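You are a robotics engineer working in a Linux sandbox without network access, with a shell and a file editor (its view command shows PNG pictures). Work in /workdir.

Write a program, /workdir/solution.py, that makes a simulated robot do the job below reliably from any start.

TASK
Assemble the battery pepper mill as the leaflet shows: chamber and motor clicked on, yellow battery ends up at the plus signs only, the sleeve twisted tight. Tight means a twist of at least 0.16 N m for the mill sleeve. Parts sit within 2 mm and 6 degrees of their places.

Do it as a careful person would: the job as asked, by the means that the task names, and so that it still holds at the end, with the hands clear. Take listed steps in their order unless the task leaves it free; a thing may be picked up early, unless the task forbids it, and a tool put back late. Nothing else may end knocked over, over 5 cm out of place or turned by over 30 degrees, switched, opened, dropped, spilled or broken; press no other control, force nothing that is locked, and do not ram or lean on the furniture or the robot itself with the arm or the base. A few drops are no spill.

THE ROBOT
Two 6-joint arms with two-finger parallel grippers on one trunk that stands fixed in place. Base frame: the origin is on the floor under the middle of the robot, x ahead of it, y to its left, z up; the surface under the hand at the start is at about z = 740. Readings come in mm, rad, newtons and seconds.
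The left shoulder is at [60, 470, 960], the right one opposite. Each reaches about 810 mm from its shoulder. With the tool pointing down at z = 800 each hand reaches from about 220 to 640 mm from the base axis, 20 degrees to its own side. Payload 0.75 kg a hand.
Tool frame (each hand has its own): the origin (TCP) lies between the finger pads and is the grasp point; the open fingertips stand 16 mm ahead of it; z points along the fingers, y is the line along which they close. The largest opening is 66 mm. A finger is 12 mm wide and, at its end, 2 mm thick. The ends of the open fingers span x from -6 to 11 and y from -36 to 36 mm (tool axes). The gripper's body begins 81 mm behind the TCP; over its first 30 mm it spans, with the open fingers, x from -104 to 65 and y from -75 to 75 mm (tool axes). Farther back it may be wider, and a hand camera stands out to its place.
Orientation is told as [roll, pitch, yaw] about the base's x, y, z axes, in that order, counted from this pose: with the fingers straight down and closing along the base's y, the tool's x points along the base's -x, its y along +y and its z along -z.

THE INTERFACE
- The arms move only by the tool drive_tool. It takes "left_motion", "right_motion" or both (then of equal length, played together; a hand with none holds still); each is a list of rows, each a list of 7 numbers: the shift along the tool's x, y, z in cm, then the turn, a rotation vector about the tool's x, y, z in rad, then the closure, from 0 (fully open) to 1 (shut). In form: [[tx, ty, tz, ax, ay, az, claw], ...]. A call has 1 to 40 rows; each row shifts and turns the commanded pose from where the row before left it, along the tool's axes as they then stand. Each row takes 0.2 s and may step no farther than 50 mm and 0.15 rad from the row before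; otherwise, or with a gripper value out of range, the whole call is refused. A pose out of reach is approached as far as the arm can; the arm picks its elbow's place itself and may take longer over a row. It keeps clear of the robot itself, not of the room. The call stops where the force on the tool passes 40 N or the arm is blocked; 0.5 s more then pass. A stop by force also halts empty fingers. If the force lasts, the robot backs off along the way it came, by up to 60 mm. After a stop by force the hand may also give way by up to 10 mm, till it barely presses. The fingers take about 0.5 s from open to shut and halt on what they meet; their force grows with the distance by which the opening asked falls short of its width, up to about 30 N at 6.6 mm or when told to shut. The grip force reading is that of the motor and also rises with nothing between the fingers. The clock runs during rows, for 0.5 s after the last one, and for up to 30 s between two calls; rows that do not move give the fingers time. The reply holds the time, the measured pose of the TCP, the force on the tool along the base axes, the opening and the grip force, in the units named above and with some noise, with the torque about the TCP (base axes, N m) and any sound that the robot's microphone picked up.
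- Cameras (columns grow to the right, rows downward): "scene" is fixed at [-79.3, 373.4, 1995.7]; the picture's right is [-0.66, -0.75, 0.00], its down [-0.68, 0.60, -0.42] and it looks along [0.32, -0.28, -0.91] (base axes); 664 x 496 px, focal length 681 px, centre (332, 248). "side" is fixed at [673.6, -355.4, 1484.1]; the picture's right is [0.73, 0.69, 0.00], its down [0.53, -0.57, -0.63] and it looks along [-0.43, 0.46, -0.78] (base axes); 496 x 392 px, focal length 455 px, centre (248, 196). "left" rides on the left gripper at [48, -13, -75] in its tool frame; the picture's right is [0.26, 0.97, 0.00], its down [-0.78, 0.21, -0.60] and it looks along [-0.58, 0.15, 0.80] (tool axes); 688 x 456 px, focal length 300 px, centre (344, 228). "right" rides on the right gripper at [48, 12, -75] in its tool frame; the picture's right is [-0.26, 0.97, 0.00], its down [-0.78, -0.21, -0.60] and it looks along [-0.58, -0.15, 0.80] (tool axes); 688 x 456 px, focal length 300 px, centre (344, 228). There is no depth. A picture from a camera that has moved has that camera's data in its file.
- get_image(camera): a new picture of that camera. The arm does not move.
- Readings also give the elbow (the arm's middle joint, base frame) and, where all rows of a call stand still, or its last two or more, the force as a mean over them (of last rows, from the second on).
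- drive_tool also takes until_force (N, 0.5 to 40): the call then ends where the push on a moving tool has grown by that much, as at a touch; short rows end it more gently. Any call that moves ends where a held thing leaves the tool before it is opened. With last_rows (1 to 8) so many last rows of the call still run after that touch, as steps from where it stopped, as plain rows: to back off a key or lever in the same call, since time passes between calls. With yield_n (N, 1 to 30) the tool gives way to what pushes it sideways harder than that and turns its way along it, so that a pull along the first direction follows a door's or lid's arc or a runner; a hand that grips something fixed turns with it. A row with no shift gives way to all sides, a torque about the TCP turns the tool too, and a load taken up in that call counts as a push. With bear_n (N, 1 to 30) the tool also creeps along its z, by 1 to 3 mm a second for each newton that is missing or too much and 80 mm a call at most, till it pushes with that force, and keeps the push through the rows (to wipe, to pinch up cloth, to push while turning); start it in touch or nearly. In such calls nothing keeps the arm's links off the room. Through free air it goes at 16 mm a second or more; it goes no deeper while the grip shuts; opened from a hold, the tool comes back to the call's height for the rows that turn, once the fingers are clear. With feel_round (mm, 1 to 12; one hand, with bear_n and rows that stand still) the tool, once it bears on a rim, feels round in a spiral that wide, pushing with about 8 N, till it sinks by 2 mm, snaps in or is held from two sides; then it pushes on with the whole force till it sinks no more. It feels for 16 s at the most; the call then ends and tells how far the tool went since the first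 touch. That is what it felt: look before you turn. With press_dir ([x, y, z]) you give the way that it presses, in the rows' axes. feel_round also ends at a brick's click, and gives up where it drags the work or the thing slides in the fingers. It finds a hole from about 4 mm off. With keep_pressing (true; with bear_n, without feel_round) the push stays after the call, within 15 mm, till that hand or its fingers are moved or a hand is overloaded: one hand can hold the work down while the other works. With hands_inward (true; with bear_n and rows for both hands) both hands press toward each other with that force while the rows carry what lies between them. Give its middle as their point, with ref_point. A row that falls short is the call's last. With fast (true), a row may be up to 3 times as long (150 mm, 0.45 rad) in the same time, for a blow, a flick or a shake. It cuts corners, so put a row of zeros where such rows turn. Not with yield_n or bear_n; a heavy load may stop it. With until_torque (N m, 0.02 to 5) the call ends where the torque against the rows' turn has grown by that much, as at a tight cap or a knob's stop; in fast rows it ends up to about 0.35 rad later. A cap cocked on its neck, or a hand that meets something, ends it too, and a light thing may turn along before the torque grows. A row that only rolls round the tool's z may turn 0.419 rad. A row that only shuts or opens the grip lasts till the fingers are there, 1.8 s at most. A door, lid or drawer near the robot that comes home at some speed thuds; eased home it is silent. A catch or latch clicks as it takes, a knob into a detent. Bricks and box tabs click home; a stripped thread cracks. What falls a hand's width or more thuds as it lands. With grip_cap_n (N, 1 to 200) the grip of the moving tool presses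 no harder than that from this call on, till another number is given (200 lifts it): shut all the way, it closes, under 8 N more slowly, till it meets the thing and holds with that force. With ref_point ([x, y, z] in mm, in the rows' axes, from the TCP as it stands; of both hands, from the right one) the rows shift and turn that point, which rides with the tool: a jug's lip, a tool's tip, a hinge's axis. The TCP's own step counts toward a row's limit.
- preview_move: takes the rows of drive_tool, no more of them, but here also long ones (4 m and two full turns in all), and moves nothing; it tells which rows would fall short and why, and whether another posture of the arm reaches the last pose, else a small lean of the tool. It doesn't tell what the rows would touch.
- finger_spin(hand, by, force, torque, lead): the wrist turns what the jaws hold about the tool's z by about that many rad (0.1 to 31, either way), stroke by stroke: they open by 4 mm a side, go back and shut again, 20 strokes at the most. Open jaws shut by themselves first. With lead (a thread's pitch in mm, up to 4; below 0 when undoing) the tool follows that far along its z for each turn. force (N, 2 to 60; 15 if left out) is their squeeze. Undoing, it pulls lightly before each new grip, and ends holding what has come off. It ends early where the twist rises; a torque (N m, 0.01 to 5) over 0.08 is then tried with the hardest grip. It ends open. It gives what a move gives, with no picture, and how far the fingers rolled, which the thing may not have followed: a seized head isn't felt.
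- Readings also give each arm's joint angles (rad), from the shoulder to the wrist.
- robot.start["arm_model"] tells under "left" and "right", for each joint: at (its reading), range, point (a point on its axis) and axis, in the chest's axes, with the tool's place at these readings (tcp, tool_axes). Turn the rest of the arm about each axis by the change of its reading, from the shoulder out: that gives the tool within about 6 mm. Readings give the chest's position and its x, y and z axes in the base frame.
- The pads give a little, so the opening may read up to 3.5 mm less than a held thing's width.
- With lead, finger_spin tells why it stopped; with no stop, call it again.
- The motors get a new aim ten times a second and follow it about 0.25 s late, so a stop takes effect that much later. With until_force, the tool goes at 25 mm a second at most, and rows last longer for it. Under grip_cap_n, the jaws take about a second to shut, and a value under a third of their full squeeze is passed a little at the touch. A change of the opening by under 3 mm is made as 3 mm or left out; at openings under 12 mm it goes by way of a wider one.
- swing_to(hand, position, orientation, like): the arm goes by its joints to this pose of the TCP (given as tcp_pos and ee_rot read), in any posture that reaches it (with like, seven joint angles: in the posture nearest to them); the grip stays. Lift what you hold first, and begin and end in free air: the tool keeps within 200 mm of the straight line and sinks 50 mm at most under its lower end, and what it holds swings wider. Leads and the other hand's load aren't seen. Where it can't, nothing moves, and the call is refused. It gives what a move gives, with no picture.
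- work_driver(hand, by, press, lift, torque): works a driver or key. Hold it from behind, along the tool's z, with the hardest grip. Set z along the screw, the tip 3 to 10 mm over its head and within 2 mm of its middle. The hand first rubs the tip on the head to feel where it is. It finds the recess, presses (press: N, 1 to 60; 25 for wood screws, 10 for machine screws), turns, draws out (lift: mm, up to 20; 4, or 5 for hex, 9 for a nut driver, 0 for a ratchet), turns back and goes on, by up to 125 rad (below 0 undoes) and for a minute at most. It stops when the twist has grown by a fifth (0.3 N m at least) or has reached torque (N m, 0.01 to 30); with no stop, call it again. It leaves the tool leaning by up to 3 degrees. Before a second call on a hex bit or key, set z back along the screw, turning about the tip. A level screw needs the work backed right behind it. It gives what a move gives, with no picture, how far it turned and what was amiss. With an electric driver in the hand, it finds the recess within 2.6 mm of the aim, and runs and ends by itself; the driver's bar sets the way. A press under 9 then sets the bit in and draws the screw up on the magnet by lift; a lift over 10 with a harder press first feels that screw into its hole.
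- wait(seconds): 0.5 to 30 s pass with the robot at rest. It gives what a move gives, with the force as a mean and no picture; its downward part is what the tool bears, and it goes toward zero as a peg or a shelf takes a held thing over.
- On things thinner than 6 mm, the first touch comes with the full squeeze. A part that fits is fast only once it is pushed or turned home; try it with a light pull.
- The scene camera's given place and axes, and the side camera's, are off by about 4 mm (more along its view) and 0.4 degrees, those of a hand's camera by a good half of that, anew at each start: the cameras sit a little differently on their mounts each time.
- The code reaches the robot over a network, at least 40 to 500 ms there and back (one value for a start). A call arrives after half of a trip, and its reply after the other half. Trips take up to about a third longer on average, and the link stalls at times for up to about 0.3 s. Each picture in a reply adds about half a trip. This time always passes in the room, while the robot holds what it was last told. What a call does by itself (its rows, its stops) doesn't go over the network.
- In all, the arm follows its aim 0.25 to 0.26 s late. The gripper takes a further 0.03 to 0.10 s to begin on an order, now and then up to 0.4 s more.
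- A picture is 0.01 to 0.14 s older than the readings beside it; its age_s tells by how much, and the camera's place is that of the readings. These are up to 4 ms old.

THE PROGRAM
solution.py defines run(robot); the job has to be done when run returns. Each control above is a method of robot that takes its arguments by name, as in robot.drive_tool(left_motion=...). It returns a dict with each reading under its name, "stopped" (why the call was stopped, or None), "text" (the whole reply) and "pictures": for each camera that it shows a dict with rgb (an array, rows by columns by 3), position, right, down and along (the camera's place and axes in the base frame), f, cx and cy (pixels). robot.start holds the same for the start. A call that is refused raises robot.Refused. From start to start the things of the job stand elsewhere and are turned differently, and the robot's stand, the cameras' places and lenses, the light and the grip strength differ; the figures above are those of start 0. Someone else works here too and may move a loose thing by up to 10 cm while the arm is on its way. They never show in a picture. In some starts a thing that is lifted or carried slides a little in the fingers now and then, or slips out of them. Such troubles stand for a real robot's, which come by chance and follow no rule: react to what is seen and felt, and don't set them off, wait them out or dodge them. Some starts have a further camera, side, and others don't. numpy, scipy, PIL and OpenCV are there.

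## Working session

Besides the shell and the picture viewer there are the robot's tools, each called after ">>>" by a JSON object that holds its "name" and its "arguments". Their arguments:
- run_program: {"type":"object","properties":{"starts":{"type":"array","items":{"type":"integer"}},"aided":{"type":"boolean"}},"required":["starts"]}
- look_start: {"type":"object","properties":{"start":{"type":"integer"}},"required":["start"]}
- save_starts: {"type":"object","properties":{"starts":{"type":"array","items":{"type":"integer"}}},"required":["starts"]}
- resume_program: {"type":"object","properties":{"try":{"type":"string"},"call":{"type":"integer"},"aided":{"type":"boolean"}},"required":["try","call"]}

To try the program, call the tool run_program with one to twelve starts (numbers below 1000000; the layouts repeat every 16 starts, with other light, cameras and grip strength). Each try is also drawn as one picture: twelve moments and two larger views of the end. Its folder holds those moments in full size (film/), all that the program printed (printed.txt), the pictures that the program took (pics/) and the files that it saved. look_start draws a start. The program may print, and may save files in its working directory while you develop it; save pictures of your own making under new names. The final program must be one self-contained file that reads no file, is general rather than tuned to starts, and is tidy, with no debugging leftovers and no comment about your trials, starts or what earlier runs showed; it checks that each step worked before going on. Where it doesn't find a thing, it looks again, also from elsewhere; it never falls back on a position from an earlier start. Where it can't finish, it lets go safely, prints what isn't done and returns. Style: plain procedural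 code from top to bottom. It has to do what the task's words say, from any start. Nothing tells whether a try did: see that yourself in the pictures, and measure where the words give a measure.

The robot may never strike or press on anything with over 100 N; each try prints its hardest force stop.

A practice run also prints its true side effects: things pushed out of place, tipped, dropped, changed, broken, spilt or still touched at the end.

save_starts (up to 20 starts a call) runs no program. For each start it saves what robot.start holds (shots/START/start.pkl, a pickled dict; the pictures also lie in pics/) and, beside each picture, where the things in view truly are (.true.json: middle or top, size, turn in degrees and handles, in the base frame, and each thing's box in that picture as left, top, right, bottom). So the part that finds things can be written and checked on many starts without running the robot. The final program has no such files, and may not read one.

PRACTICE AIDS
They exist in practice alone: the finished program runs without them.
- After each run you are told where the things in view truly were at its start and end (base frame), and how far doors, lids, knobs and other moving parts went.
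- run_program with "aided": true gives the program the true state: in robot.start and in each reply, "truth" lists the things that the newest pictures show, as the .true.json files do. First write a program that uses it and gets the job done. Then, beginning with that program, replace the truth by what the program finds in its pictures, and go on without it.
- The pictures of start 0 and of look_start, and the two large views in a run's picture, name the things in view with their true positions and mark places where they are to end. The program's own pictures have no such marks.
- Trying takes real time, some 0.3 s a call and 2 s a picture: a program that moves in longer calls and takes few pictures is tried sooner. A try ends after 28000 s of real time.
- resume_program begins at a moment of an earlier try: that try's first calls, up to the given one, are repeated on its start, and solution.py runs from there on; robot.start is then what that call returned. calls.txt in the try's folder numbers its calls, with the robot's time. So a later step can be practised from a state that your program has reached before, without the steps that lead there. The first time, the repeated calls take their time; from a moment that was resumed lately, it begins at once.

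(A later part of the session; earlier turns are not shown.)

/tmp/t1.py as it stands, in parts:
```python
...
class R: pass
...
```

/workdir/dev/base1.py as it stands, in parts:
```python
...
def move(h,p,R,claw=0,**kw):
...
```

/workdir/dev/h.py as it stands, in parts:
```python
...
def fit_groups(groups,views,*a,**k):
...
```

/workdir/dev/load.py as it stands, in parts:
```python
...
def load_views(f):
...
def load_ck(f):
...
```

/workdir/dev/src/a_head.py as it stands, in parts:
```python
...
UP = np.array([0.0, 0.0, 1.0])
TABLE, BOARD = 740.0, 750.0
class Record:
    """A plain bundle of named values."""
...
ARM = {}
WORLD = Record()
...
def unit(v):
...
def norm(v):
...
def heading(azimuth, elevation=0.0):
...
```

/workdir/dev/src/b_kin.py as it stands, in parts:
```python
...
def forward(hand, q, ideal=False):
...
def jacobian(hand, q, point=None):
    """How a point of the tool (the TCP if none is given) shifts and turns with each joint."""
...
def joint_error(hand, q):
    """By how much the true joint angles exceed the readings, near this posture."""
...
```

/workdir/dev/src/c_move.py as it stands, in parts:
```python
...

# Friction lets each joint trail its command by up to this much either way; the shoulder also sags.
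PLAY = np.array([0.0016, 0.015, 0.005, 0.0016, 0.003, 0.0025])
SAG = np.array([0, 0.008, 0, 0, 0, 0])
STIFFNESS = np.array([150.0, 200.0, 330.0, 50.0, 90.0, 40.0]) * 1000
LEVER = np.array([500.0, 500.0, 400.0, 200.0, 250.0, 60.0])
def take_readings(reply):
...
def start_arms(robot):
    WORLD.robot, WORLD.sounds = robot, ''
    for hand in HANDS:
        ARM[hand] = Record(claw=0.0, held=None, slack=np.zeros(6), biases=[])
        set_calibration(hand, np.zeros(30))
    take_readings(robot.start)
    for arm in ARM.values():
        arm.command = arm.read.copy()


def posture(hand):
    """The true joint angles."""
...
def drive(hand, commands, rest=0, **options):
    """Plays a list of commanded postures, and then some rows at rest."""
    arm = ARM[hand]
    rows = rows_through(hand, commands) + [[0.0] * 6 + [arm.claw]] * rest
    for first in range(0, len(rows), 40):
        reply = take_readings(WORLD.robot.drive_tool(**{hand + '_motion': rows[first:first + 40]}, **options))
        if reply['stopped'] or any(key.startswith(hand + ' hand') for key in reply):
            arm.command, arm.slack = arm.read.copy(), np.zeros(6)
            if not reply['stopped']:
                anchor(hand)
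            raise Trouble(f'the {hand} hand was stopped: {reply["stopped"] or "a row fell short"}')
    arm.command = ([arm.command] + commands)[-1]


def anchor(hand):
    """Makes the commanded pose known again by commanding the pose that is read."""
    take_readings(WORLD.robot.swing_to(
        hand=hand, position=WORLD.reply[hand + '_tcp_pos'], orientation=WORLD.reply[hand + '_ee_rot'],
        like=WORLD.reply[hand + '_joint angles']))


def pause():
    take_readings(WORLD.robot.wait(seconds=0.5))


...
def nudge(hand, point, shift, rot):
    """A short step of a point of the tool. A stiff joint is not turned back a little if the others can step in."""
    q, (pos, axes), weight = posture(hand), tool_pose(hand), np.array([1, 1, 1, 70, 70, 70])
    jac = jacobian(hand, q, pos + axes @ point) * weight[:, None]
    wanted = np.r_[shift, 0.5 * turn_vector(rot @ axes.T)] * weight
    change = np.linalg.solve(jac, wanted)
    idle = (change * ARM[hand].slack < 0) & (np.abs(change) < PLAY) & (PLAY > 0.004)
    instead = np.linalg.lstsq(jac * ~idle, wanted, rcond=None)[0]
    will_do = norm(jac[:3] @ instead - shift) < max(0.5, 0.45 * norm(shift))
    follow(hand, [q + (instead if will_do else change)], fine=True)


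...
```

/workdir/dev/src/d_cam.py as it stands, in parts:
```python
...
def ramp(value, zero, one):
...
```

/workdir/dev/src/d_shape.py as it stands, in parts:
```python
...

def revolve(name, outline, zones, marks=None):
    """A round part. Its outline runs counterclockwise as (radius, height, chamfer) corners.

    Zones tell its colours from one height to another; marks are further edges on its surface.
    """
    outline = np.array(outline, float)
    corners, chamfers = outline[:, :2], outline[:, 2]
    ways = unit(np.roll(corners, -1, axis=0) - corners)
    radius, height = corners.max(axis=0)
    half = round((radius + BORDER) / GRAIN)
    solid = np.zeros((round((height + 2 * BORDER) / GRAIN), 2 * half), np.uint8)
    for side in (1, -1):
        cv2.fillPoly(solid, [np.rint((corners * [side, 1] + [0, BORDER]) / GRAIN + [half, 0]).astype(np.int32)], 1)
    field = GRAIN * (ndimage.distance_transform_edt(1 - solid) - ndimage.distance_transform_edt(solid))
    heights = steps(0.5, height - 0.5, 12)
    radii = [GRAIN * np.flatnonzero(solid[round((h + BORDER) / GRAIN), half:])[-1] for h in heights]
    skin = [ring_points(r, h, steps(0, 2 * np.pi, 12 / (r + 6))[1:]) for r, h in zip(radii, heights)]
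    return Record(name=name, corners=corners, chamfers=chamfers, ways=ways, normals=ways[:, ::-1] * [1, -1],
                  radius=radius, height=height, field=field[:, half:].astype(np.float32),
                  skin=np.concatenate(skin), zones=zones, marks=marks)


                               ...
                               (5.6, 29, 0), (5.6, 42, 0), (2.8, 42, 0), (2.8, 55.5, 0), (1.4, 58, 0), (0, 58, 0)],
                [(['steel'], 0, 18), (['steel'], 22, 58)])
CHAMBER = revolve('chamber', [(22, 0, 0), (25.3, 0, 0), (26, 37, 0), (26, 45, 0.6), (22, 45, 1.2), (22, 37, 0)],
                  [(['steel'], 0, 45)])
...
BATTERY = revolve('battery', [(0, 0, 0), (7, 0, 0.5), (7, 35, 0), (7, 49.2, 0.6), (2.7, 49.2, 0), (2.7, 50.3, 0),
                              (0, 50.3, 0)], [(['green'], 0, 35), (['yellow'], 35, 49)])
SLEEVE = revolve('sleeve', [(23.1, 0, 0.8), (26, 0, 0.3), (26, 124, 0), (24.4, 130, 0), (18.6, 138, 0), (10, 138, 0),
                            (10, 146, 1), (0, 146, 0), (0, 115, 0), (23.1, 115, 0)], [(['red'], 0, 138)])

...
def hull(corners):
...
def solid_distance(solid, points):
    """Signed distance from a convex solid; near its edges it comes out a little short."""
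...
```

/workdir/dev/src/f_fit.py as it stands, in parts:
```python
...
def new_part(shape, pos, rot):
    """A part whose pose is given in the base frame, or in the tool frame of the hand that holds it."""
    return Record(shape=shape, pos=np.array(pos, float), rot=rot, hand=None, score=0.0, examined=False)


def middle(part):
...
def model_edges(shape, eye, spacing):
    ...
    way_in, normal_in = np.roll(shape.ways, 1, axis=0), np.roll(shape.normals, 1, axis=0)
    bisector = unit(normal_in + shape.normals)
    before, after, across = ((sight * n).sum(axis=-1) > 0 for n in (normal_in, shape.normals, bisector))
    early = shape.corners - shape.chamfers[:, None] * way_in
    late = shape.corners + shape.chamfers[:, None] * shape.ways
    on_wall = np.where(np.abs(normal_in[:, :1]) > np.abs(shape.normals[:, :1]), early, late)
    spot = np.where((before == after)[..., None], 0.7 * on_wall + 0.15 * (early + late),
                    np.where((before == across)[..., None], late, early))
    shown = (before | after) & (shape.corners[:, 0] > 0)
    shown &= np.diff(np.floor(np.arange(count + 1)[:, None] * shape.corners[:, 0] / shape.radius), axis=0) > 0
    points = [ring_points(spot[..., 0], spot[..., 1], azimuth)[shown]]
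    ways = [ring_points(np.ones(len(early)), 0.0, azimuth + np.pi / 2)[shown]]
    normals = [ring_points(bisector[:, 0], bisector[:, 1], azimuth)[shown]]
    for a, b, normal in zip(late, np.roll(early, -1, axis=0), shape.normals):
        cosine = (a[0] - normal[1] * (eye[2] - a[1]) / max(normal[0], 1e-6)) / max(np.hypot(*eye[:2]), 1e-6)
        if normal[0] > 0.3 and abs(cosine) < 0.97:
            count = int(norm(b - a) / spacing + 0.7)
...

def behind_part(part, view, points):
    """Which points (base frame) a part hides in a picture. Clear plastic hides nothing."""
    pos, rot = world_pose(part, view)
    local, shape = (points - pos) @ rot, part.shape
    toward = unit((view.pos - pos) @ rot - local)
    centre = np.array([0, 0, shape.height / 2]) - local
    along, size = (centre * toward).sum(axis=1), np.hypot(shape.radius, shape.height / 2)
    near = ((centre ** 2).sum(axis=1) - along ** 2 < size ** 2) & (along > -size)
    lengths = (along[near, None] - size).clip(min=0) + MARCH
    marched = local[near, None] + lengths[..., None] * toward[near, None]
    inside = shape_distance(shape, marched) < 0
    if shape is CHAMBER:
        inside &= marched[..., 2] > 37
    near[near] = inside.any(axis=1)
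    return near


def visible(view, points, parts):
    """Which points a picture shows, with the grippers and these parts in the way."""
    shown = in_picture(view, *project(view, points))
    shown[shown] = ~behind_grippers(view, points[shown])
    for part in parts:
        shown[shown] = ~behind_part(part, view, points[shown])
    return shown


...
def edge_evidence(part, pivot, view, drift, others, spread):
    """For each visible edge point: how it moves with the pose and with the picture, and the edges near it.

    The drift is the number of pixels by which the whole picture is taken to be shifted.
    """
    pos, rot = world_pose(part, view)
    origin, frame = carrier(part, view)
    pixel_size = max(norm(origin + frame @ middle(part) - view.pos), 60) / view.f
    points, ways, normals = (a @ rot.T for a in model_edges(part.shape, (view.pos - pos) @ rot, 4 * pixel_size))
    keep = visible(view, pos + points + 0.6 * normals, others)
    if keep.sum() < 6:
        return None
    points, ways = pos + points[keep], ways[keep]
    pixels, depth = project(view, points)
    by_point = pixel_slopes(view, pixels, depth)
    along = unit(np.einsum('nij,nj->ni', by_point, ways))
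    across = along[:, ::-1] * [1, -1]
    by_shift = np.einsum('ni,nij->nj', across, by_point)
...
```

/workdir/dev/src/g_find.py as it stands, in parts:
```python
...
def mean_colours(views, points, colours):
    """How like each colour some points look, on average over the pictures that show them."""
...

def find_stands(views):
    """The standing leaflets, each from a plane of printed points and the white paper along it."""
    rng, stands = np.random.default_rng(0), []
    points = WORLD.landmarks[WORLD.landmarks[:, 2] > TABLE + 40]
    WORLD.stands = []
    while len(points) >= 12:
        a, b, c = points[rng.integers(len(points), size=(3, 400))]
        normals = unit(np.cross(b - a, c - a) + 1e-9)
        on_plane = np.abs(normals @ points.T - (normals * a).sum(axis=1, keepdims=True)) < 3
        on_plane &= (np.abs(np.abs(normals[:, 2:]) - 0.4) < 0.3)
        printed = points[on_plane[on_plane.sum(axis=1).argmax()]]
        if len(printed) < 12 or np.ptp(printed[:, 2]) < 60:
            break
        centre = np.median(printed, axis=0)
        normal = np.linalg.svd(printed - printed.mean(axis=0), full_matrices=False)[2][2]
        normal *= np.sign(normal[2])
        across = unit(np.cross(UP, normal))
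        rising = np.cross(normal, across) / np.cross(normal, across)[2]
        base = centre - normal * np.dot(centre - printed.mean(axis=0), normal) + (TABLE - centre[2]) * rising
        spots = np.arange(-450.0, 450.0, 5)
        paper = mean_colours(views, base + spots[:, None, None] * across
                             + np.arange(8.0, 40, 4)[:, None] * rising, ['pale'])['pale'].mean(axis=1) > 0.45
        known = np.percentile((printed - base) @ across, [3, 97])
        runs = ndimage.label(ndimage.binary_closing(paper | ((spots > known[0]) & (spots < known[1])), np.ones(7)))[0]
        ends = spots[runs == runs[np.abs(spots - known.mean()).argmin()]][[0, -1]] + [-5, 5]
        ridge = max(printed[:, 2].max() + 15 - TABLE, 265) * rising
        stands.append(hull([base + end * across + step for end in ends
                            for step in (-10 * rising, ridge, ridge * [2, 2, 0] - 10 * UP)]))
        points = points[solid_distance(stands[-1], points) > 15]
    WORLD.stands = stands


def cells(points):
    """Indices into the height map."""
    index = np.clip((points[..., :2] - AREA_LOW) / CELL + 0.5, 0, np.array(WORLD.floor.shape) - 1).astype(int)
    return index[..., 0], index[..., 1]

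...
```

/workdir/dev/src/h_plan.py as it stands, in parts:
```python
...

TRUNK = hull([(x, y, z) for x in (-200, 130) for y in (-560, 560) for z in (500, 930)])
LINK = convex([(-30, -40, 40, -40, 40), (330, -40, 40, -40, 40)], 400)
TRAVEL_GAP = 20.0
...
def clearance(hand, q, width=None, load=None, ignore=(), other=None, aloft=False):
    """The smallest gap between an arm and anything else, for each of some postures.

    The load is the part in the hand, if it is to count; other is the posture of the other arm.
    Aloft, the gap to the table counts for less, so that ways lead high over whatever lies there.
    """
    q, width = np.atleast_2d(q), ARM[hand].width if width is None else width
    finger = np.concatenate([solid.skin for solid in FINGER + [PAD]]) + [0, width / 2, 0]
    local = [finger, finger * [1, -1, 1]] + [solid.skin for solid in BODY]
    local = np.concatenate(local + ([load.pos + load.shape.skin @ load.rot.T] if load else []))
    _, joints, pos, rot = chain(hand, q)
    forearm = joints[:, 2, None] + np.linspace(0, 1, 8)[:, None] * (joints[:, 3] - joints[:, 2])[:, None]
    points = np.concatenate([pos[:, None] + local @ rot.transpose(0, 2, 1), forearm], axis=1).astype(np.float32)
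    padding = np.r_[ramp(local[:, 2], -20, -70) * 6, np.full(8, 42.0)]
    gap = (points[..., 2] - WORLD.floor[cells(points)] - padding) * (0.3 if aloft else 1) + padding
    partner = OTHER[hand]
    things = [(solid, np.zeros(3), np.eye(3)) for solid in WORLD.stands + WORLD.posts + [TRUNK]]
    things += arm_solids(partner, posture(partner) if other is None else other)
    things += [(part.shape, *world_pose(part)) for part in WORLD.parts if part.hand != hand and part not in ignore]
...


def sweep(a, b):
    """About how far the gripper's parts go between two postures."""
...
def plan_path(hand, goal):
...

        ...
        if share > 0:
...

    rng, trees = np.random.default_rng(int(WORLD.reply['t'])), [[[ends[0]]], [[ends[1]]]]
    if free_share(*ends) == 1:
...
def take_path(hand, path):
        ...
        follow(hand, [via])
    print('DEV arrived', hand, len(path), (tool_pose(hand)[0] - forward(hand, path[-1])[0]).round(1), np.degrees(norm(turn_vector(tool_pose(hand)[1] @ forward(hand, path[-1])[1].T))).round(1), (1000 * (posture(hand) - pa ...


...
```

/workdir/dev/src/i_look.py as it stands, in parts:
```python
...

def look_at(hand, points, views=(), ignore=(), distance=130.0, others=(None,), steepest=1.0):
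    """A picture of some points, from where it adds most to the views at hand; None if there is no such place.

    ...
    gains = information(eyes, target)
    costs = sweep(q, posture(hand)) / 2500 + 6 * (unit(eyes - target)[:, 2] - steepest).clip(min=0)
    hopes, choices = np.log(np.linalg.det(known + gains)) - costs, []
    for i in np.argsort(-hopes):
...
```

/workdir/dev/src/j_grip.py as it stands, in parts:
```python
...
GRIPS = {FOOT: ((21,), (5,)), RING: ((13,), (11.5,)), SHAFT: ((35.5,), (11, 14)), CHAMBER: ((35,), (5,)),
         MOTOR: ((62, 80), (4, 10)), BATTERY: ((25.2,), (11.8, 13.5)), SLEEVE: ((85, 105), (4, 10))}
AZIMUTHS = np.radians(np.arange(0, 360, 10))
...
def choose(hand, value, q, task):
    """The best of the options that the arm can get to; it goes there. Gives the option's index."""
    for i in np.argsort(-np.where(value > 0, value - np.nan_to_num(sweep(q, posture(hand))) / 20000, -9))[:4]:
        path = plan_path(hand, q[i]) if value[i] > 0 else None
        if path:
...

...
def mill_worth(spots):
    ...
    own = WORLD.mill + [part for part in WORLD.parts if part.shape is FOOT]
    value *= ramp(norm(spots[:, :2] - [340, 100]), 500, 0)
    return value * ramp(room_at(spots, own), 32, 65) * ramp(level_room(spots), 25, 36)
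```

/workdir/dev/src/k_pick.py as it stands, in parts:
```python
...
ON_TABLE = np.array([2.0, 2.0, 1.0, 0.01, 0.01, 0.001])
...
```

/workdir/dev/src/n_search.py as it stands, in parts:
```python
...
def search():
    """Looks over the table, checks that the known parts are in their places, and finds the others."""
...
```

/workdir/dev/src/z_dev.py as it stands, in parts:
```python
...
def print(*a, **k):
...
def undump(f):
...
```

```bash
cd /workdir; cp -r dev/src dev/src_031; cat > /tmp/ed.py <<'E'
def edit(name, *pairs):
    import glob
    p=glob.glob('/workdir/dev/src/%s*.py'%name)[0]; s=open(p).read()
    for a,b in zip(pairs[::2],pairs[1::2]):
        assert s.count(a)==1,(name,s.count(a),a)
        s=s.replace(a,b)
    open(p,'w').write(s)
def replace_def(name, func, text):
    import glob,re
    p=glob.glob('/workdir/dev/src/%s*.py'%name)[0]; s=open(p).read()
    m=re.search(r'^def %s\(.*?(?=^\S|\Z)'%func, s[0:], re.S|re.M)
    a=m.start(); m2=re.search(r'\n\n\n', s[a:]); b=a+m2.start()+3 if m2 else len(s)
    s=s[:a]+(text.strip('\n')+'\n\n\n' if text.strip() else '')+s[b:]
    open(p,'w').write(s)
E
cp /tmp/ed.py dev/ed.py; python3 - <<'E'
exec(open('/workdir/dev/ed.py').read())
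edit('c_',
'''# Friction lets each joint trail its command by up to this much either way; the shoulder also sags.
PLAY = np.array([0.0016, 0.015, 0.005, 0.0016, 0.003, 0.0025])
''','''# Friction lets each joint trail its command either way, the more the farther out the hand's weight hangs.
# The shoulder also sags.
PLAY = np.array([0.0017, 0.0055, 0.002, 0.0018, 0.0035, 0.0025])
PLAY_PER_MM = np.array([0, 2.7e-5, 1.4e-5, 0, 0, 0])
''',
"Record(claw=0.0, held=None, slack=np.zeros(6), biases=[])","Record(claw=0.0, held=None, adrift=False, ways=np.zeros(6), sag=SAG, biases=[])",
'''            arm.command, arm.slack = arm.read.copy(), np.zeros(6)
            if not reply['stopped']:
                anchor(hand)
''','''            arm.command, arm.ways, arm.adrift = arm.read.copy(), np.zeros(6), not reply['stopped']
''')
replace_def('c_','anchor','''
def anchor(hand):
    """Makes the commanded pose known again, after a row fell short, by commanding the pose that is read."""
    arm = ARM[hand]
    command = arm.read.copy()
    take_readings(WORLD.robot.swing_to(
        hand=hand, position=WORLD.reply[hand + '_tcp_pos'], orientation=WORLD.reply[hand + '_ee_rot'],
        like=WORLD.reply[hand + '_joint angles']))
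    arm.command, arm.adrift = command, False
''')
replace_def('c_','follow','''
def joint_play(hand, q):
    pos, rot = forward(hand, q)
    return PLAY + PLAY_PER_MM * np.abs(jacobian(hand, q, pos - 130 * rot[:, 2])[2])


def follow(hand, path, fine=False):
    """Moves along true postures, taking up the play of each joint that has to move.

    A fine move builds on the present command, so that it also makes up for a steady error.
    """
    arm, play, first = ARM[hand], joint_play(hand, path[-1]), posture(hand)
    lag = arm.command - arm.read
    slack = np.where(SAG > 0, np.clip(lag + arm.sag, -play, play), arm.ways * play)
    last, commands, error = first, [], lag - slack if fine else -SAG
    for q in path:
        moving = np.abs(q - last) * LEVER > 0.1
        slack = np.where(moving, np.sign(q - last) * play, slack)
        last = np.where(moving, q, last)
        commands.append(last - joint_error(hand, last) + slack + error)
    drive(hand, commands)
    arm.ways = np.sign(slack)
    sag = np.clip(arm.ways * play - arm.command + arm.read, 0, 2.3 * SAG)
    arm.sag = np.where((posture(hand) - first) * arm.ways * LEVER > 1, 0.4 * arm.sag + 0.6 * sag, arm.sag)
''')
edit('c_',"    idle = (change * ARM[hand].slack < 0) & (np.abs(change) < PLAY) & (PLAY > 0.004)\n",
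"    idle = (change * ARM[hand].ways < 0) & (np.abs(change) < joint_play(hand, q)) & (PLAY_PER_MM > 0)\n")

edit('d_shape',
'''def revolve(name, outline, zones, marks=None):''','''def revolve(name, outline, zones, marks=None, smooth=()):''',
'''marks are further edges on its surface.
''','''marks are further edges on its surface.
    The smooth corners show only in its silhouette.
''',
"skin=np.concatenate(skin), zones=zones, marks=marks)","skin=np.concatenate(skin), zones=zones, marks=marks, smooth=np.isin(range(len(outline)), smooth))",
"[(['steel'], 0, 18), (['steel'], 22, 58)])","[(['steel'], 0, 18), (['steel'], 22, 58)], smooth=[9])",
"[(['red'], 0, 138)])","[(['red'], 0, 138)], smooth=[2, 3, 4])")

edit('f_',
"    shown = (before | after) & (shape.corners[:, 0] > 0)","    shown = np.where(shape.smooth, before ^ after, before | after) & (shape.corners[:, 0] > 0)",
'''def behind_part(part, view, points):
    """Which points (base frame) a part hides in a picture. Clear plastic hides nothing."""''',
'''def behind_part(part, view, points, own=False):
    """Which points (base frame) a part hides in a picture. The chamber's own edges show through its plastic."""''',
"    if shape is CHAMBER:\n        inside","    if shape is CHAMBER and own:\n        inside",
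"def visible(view, points, parts):","def visible(view, points, parts, owner=None):",
"~behind_part(part, view, points[shown])","~behind_part(part, view, points[shown], part is owner)",
"0.6 * normals, others)","0.6 * normals, others, part)",
", score=0.0, examined=False)",", score=0.0, support=0)")

replace_def('g_','find_stands','''
def find_stands(views):
    """The leaflets that stand facing the robot, each from a plane of printed points and the paper along it."""
    rng, stands = np.random.default_rng(0), []
    points = WORLD.landmarks[WORLD.landmarks[:, 2] > TABLE + 40]
    WORLD.stands = []
    while len(points) >= 12:
        a, b, c = points[rng.integers(len(points), size=(3, 600))]
        normals = unit(np.cross(b - a, c - a) + 1e-9)
        on_plane = np.abs(normals @ points.T - (normals * a).sum(axis=1, keepdims=True)) < 3
        on_plane &= np.abs(normals @ heading(np.pi, 0.5))[:, None] > 0.88
        chosen = on_plane[on_plane.sum(axis=1).argmax()]
        printed, points = points[chosen], points[~chosen]
        if len(printed) < 12 or np.ptp(printed[:, 2]) < 60:
            break
        centre = np.median(printed, axis=0)
        normal = np.linalg.svd(printed - printed.mean(axis=0), full_matrices=False)[2][2]
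        normal *= np.sign(normal[2])
        across = unit(np.cross(UP, normal))
        rising = np.cross(normal, across) / np.cross(normal, across)[2]
        base = centre - normal * np.dot(centre - printed.mean(axis=0), normal) + (TABLE - centre[2]) * rising
        spots = np.arange(-450.0, 450.0, 5)
        paper = mean_colours(views, base + spots[:, None, None] * across
                             + np.arange(8.0, 40, 4)[:, None] * rising, ['pale'])['pale'].mean(axis=1) > 0.45
        known = np.percentile((printed - base) @ across, [3, 97])
        between = (spots > known[0] - 3) & (spots < known[1] + 3)
        print('DEV stand', len(printed), normal, base.round(), paper[between].mean())  # DEV
        if paper[between].mean() > 0.4:
            runs = ndimage.label(ndimage.binary_closing(paper | between, np.ones(7)))[0]
            ends = spots[runs == runs[np.abs(spots - known.mean()).argmin()]][[0, -1]] + [-5, 5]
            ridge = max(printed[:, 2].max() + 15 - TABLE, 265) * rising
            stands.append(hull([base + end * across + step for end in ends
                                for step in (-10 * rising, ridge, ridge * [2, 2, 0] - 10 * UP)]))
            points = points[solid_distance(stands[-1], points) > 15]
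    WORLD.stands = stands
''')
replace_def('g_','cradle','''
def note_cradle(part):
    """A battery that lies on a board lies between four posts. They replace those noted there before."""
    centre, along = middle(part), part.rot[:, 2]
    if part.shape is BATTERY and abs(centre[2] - BOARD - 7) < 4:
        WORLD.posts = [post for post in WORLD.posts if norm(post.corners.mean(axis=0) - centre) > 29]
        WORLD.posts += [hull([centre + a * i * along + b * j * np.cross(UP, along) + c * UP
                              for a in (13, 18.5) for b in (7.5, 13) for c in (-9, 2)])
                        for i in (1, -1) for j in (1, -1)]
''')

edit('h_',
"TRUNK = hull([(x, y, z) for x in (-200, 130) for y in (-560, 560) for z in (500, 930)])\n",
'''TRUNK = [hull([(x, y, z) for y in span for x, z in ((-200, 500), (-200, top), (back, top), (192, ledge), (192, 500))])
         for span, back, top, ledge in (((-340, 340), 90, 960, 848), ((330, 620), 135, 1020, 900),
                                        ((-620, -330), 135, 1020, 900))]
''',
"WORLD.posts + [TRUNK]]","WORLD.posts + TRUNK]",
"    rng, trees = np.random.default_rng(int(WORLD.reply['t'])), [[[ends[0]]], [[ends[1]]]]","    rng, trees = WORLD.rng, [[[ends[0]]], [[ends[1]]]]",
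", ARM[hand].slack / PLAY)",")")
edit('i_',"    costs = sweep(q, posture(hand)) / 2500 + 6 * (unit(eyes - target)[:, 2] - steepest).clip(min=0)\n",
"    costs = sweep(q, posture(hand)) / 2500 + 6 * (unit(eyes - target)[:, 2] - steepest).clip(min=0) + whims(len(q))\n")
edit('i_','''def look_at(''','''def whims(count):
    """Small random costs, so that a step that has failed is tried in another way."""
    return 0.15 * min(WORLD.troubles, 3) * WORLD.rng.random(count)


def look_at(''')
edit('j_',
"    for i in np.argsort(-np.where(value > 0, value - np.nan_to_num(sweep(q, posture(hand))) / 20000, -9))[:4]:\n",
"    worth = value * (1 - whims(len(value))) - np.nan_to_num(sweep(q, posture(hand))) / 20000\n    for i in np.argsort(-np.where(value > 0, worth, -9))[:4]:\n",
"BATTERY: ((25.2,), (11.8, 13.5))","BATTERY: ((25.2, 22.2, 28.2), (11.8, 13.5))",
"    value *= ramp(norm(spots[:, :2] - [340, 100]), 500, 0)\n","    value *= ramp(norm(spots[:, :2] - [340, 100]), 500, 0) * ramp(spots[:, 0], 230, 300)\n")
E
```

```text
(no output)
```

```bash
cd /workdir; cat > /tmp/e.py <<'E'
import sys,collections; sys.path.insert(0,'dev')
exec(open('dev/load.py').read())
rng=np.random.default_rng(0); R=collections.defaultdict(list)
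def cp(p,d): q=Record(**vars(p)); q.pos=p.pos+d; return q
for r in (113,119):
    run='runs/031_start%d'%r; load_ck(run+'/ck_2.pkl'); V=load_views(run+'/views.pkl'); F=undump(run+'/fits.pkl'); seen=set()
    for P,vs in F:
        p=P[0]
        if len(vs)!=2 or len(P)>1 or p.hand or p.score<0.33 or tuple(vs) in seen: continue
        seen.add(tuple(vs)); W=[V[k] for k in vs]; fit_groups([([p],ON_TABLE)],W); out=[]
        for name,f in (('narrow',lambda q:fit_groups([([q],ON_TABLE)],W)),('w5',lambda q:fit_groups([([q],ON_TABLE*[2.5,2.5,1,1,1,1])],W,starts=100)),
              ('w5x2',lambda q:[fit_groups([([q],ON_TABLE*[2.5,2.5,1,1,1,1])],W,starts=100),fit_groups([([q],ON_TABLE*[2,2,1,1,1,1])],W,starts=60)]),('w7',lambda q:fit_groups([([q],ON_TABLE*[3.5,3.5,1,1,1,1])],W,starts=200))):
            wrong=[0]
            for dist in (4,8,12,16,25):
                for k in range(3):
                    q=cp(p,dist*heading(rng.random()*7)); t=time.process_time(); f(q); ok=norm(q.pos-p.pos)<1.5
                    R[name,dist].append((ok,time.process_time()-t))
                    if not ok and norm(q.pos-p.pos)>3: wrong.append(q.score)
            out.append('%.2f'%max(wrong))
        print(p.shape.name,'%.2f'%p.score,'wrong',*out,end=' | ')
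print()
for n in ('narrow','w5','w5x2','w7'): print(n,[np.mean(R[n,d],0).round(2).tolist() for d in (4,8,12,16,25)])
E
python3 /tmp/e.py
```

```text
foot 0.49 wrong 0.21 0.17 0.12 0.16 | foot 0.48 wrong 0.38 0.37 0.18 0.17 | burr ring 0.68 wrong 0.27 0.24 0.13 0.30 | burr ring 0.62 wrong 0.22 0.15 0.08 0.18 | burr shaft 0.41 wrong 0.14 0.15 0.17 0.15 | chamber 0.49 wrong 0.25 0.24 0.09 0.23 | motor 0.37 wrong 0.26 0.25 0.15 0.25 | battery 0.40 wrong 0.26 0.25 0.26 0.25 | battery 0.53 wrong 0.29 0.31 0.31 0.31 | battery 0.54 wrong 0.30 0.30 0.30 0.30 | foot 0.53 wrong 0.39 0.19 0.09 0.09 | foot 0.55 wrong 0.20 0.20 0.19 0.19 | burr ring 0.43 wrong 0.20 0.17 0.24 0.17 | burr ring 0.71 wrong 0.21 0.24 0.17 0.13 | burr shaft 0.59 wrong 0.13 0.35 0.11 0.15 | chamber 0.55 wrong 0.36 0.32 0.29 0.16 | motor 0.38 wrong 0.22 0.25 0.25 0.25 | battery 0.44 wrong 0.22 0.26 0.23 0.26 | battery 0.43 wrong 0.23 0.20 0.24 0.23 | battery 0.48 wrong 0.26 0.26 0.26 0.25 | battery 0.49 wrong 0.24 0.27 0.28 0.24 | sleeve 0.49 wrong 0.35 0.35 0.35 0.28 | 
narrow [[1.0, 0.02], [0.05, 0.02], [0.0, 0.02], [0.0, 0.02], [0.0, 0.02]]
w5 [[1.0, 0.04], [0.97, 0.04], [0.45, 0.04], [0.02, 0.04], [0.0, 0.04]]
w5x2 [[1.0, 0.07], [0.98, 0.07], [0.74, 0.07], [0.47, 0.06], [0.02, 0.06]]
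w7 [[1.0, 0.07], [0.95, 0.07], [0.73, 0.07], [0.23, 0.07], [0.0, 0.07]]
```

```bash
cd /workdir; ls dev/src; wc -l dev/src/*
```

```text
a_head.py
b_kin.py
c_move.py
d_cam.py
d_shape.py
e_cal.py
f_fit.py
g_find.py
h_plan.py
i_look.py
j_grip.py
k_pick.py
l_place.py
m_twist.py
n_search.py
o_main.py
z_dev.py
    97 dev/src/a_head.py
    90 dev/src/b_kin.py
   135 dev/src/c_move.py
   109 dev/src/d_cam.py
   150 dev/src/d_shape.py
   148 dev/src/e_cal.py
   206 dev/src/f_fit.py
   224 dev/src/g_find.py
   172 dev/src/h_plan.py
    82 dev/src/i_look.py
   225 dev/src/j_grip.py
   198 dev/src/k_pick.py
   183 dev/src/l_place.py
    97 dev/src/m_twist.py
    91 dev/src/n_search.py
    75 dev/src/o_main.py
    51 dev/src/z_dev.py
  2333 total
```

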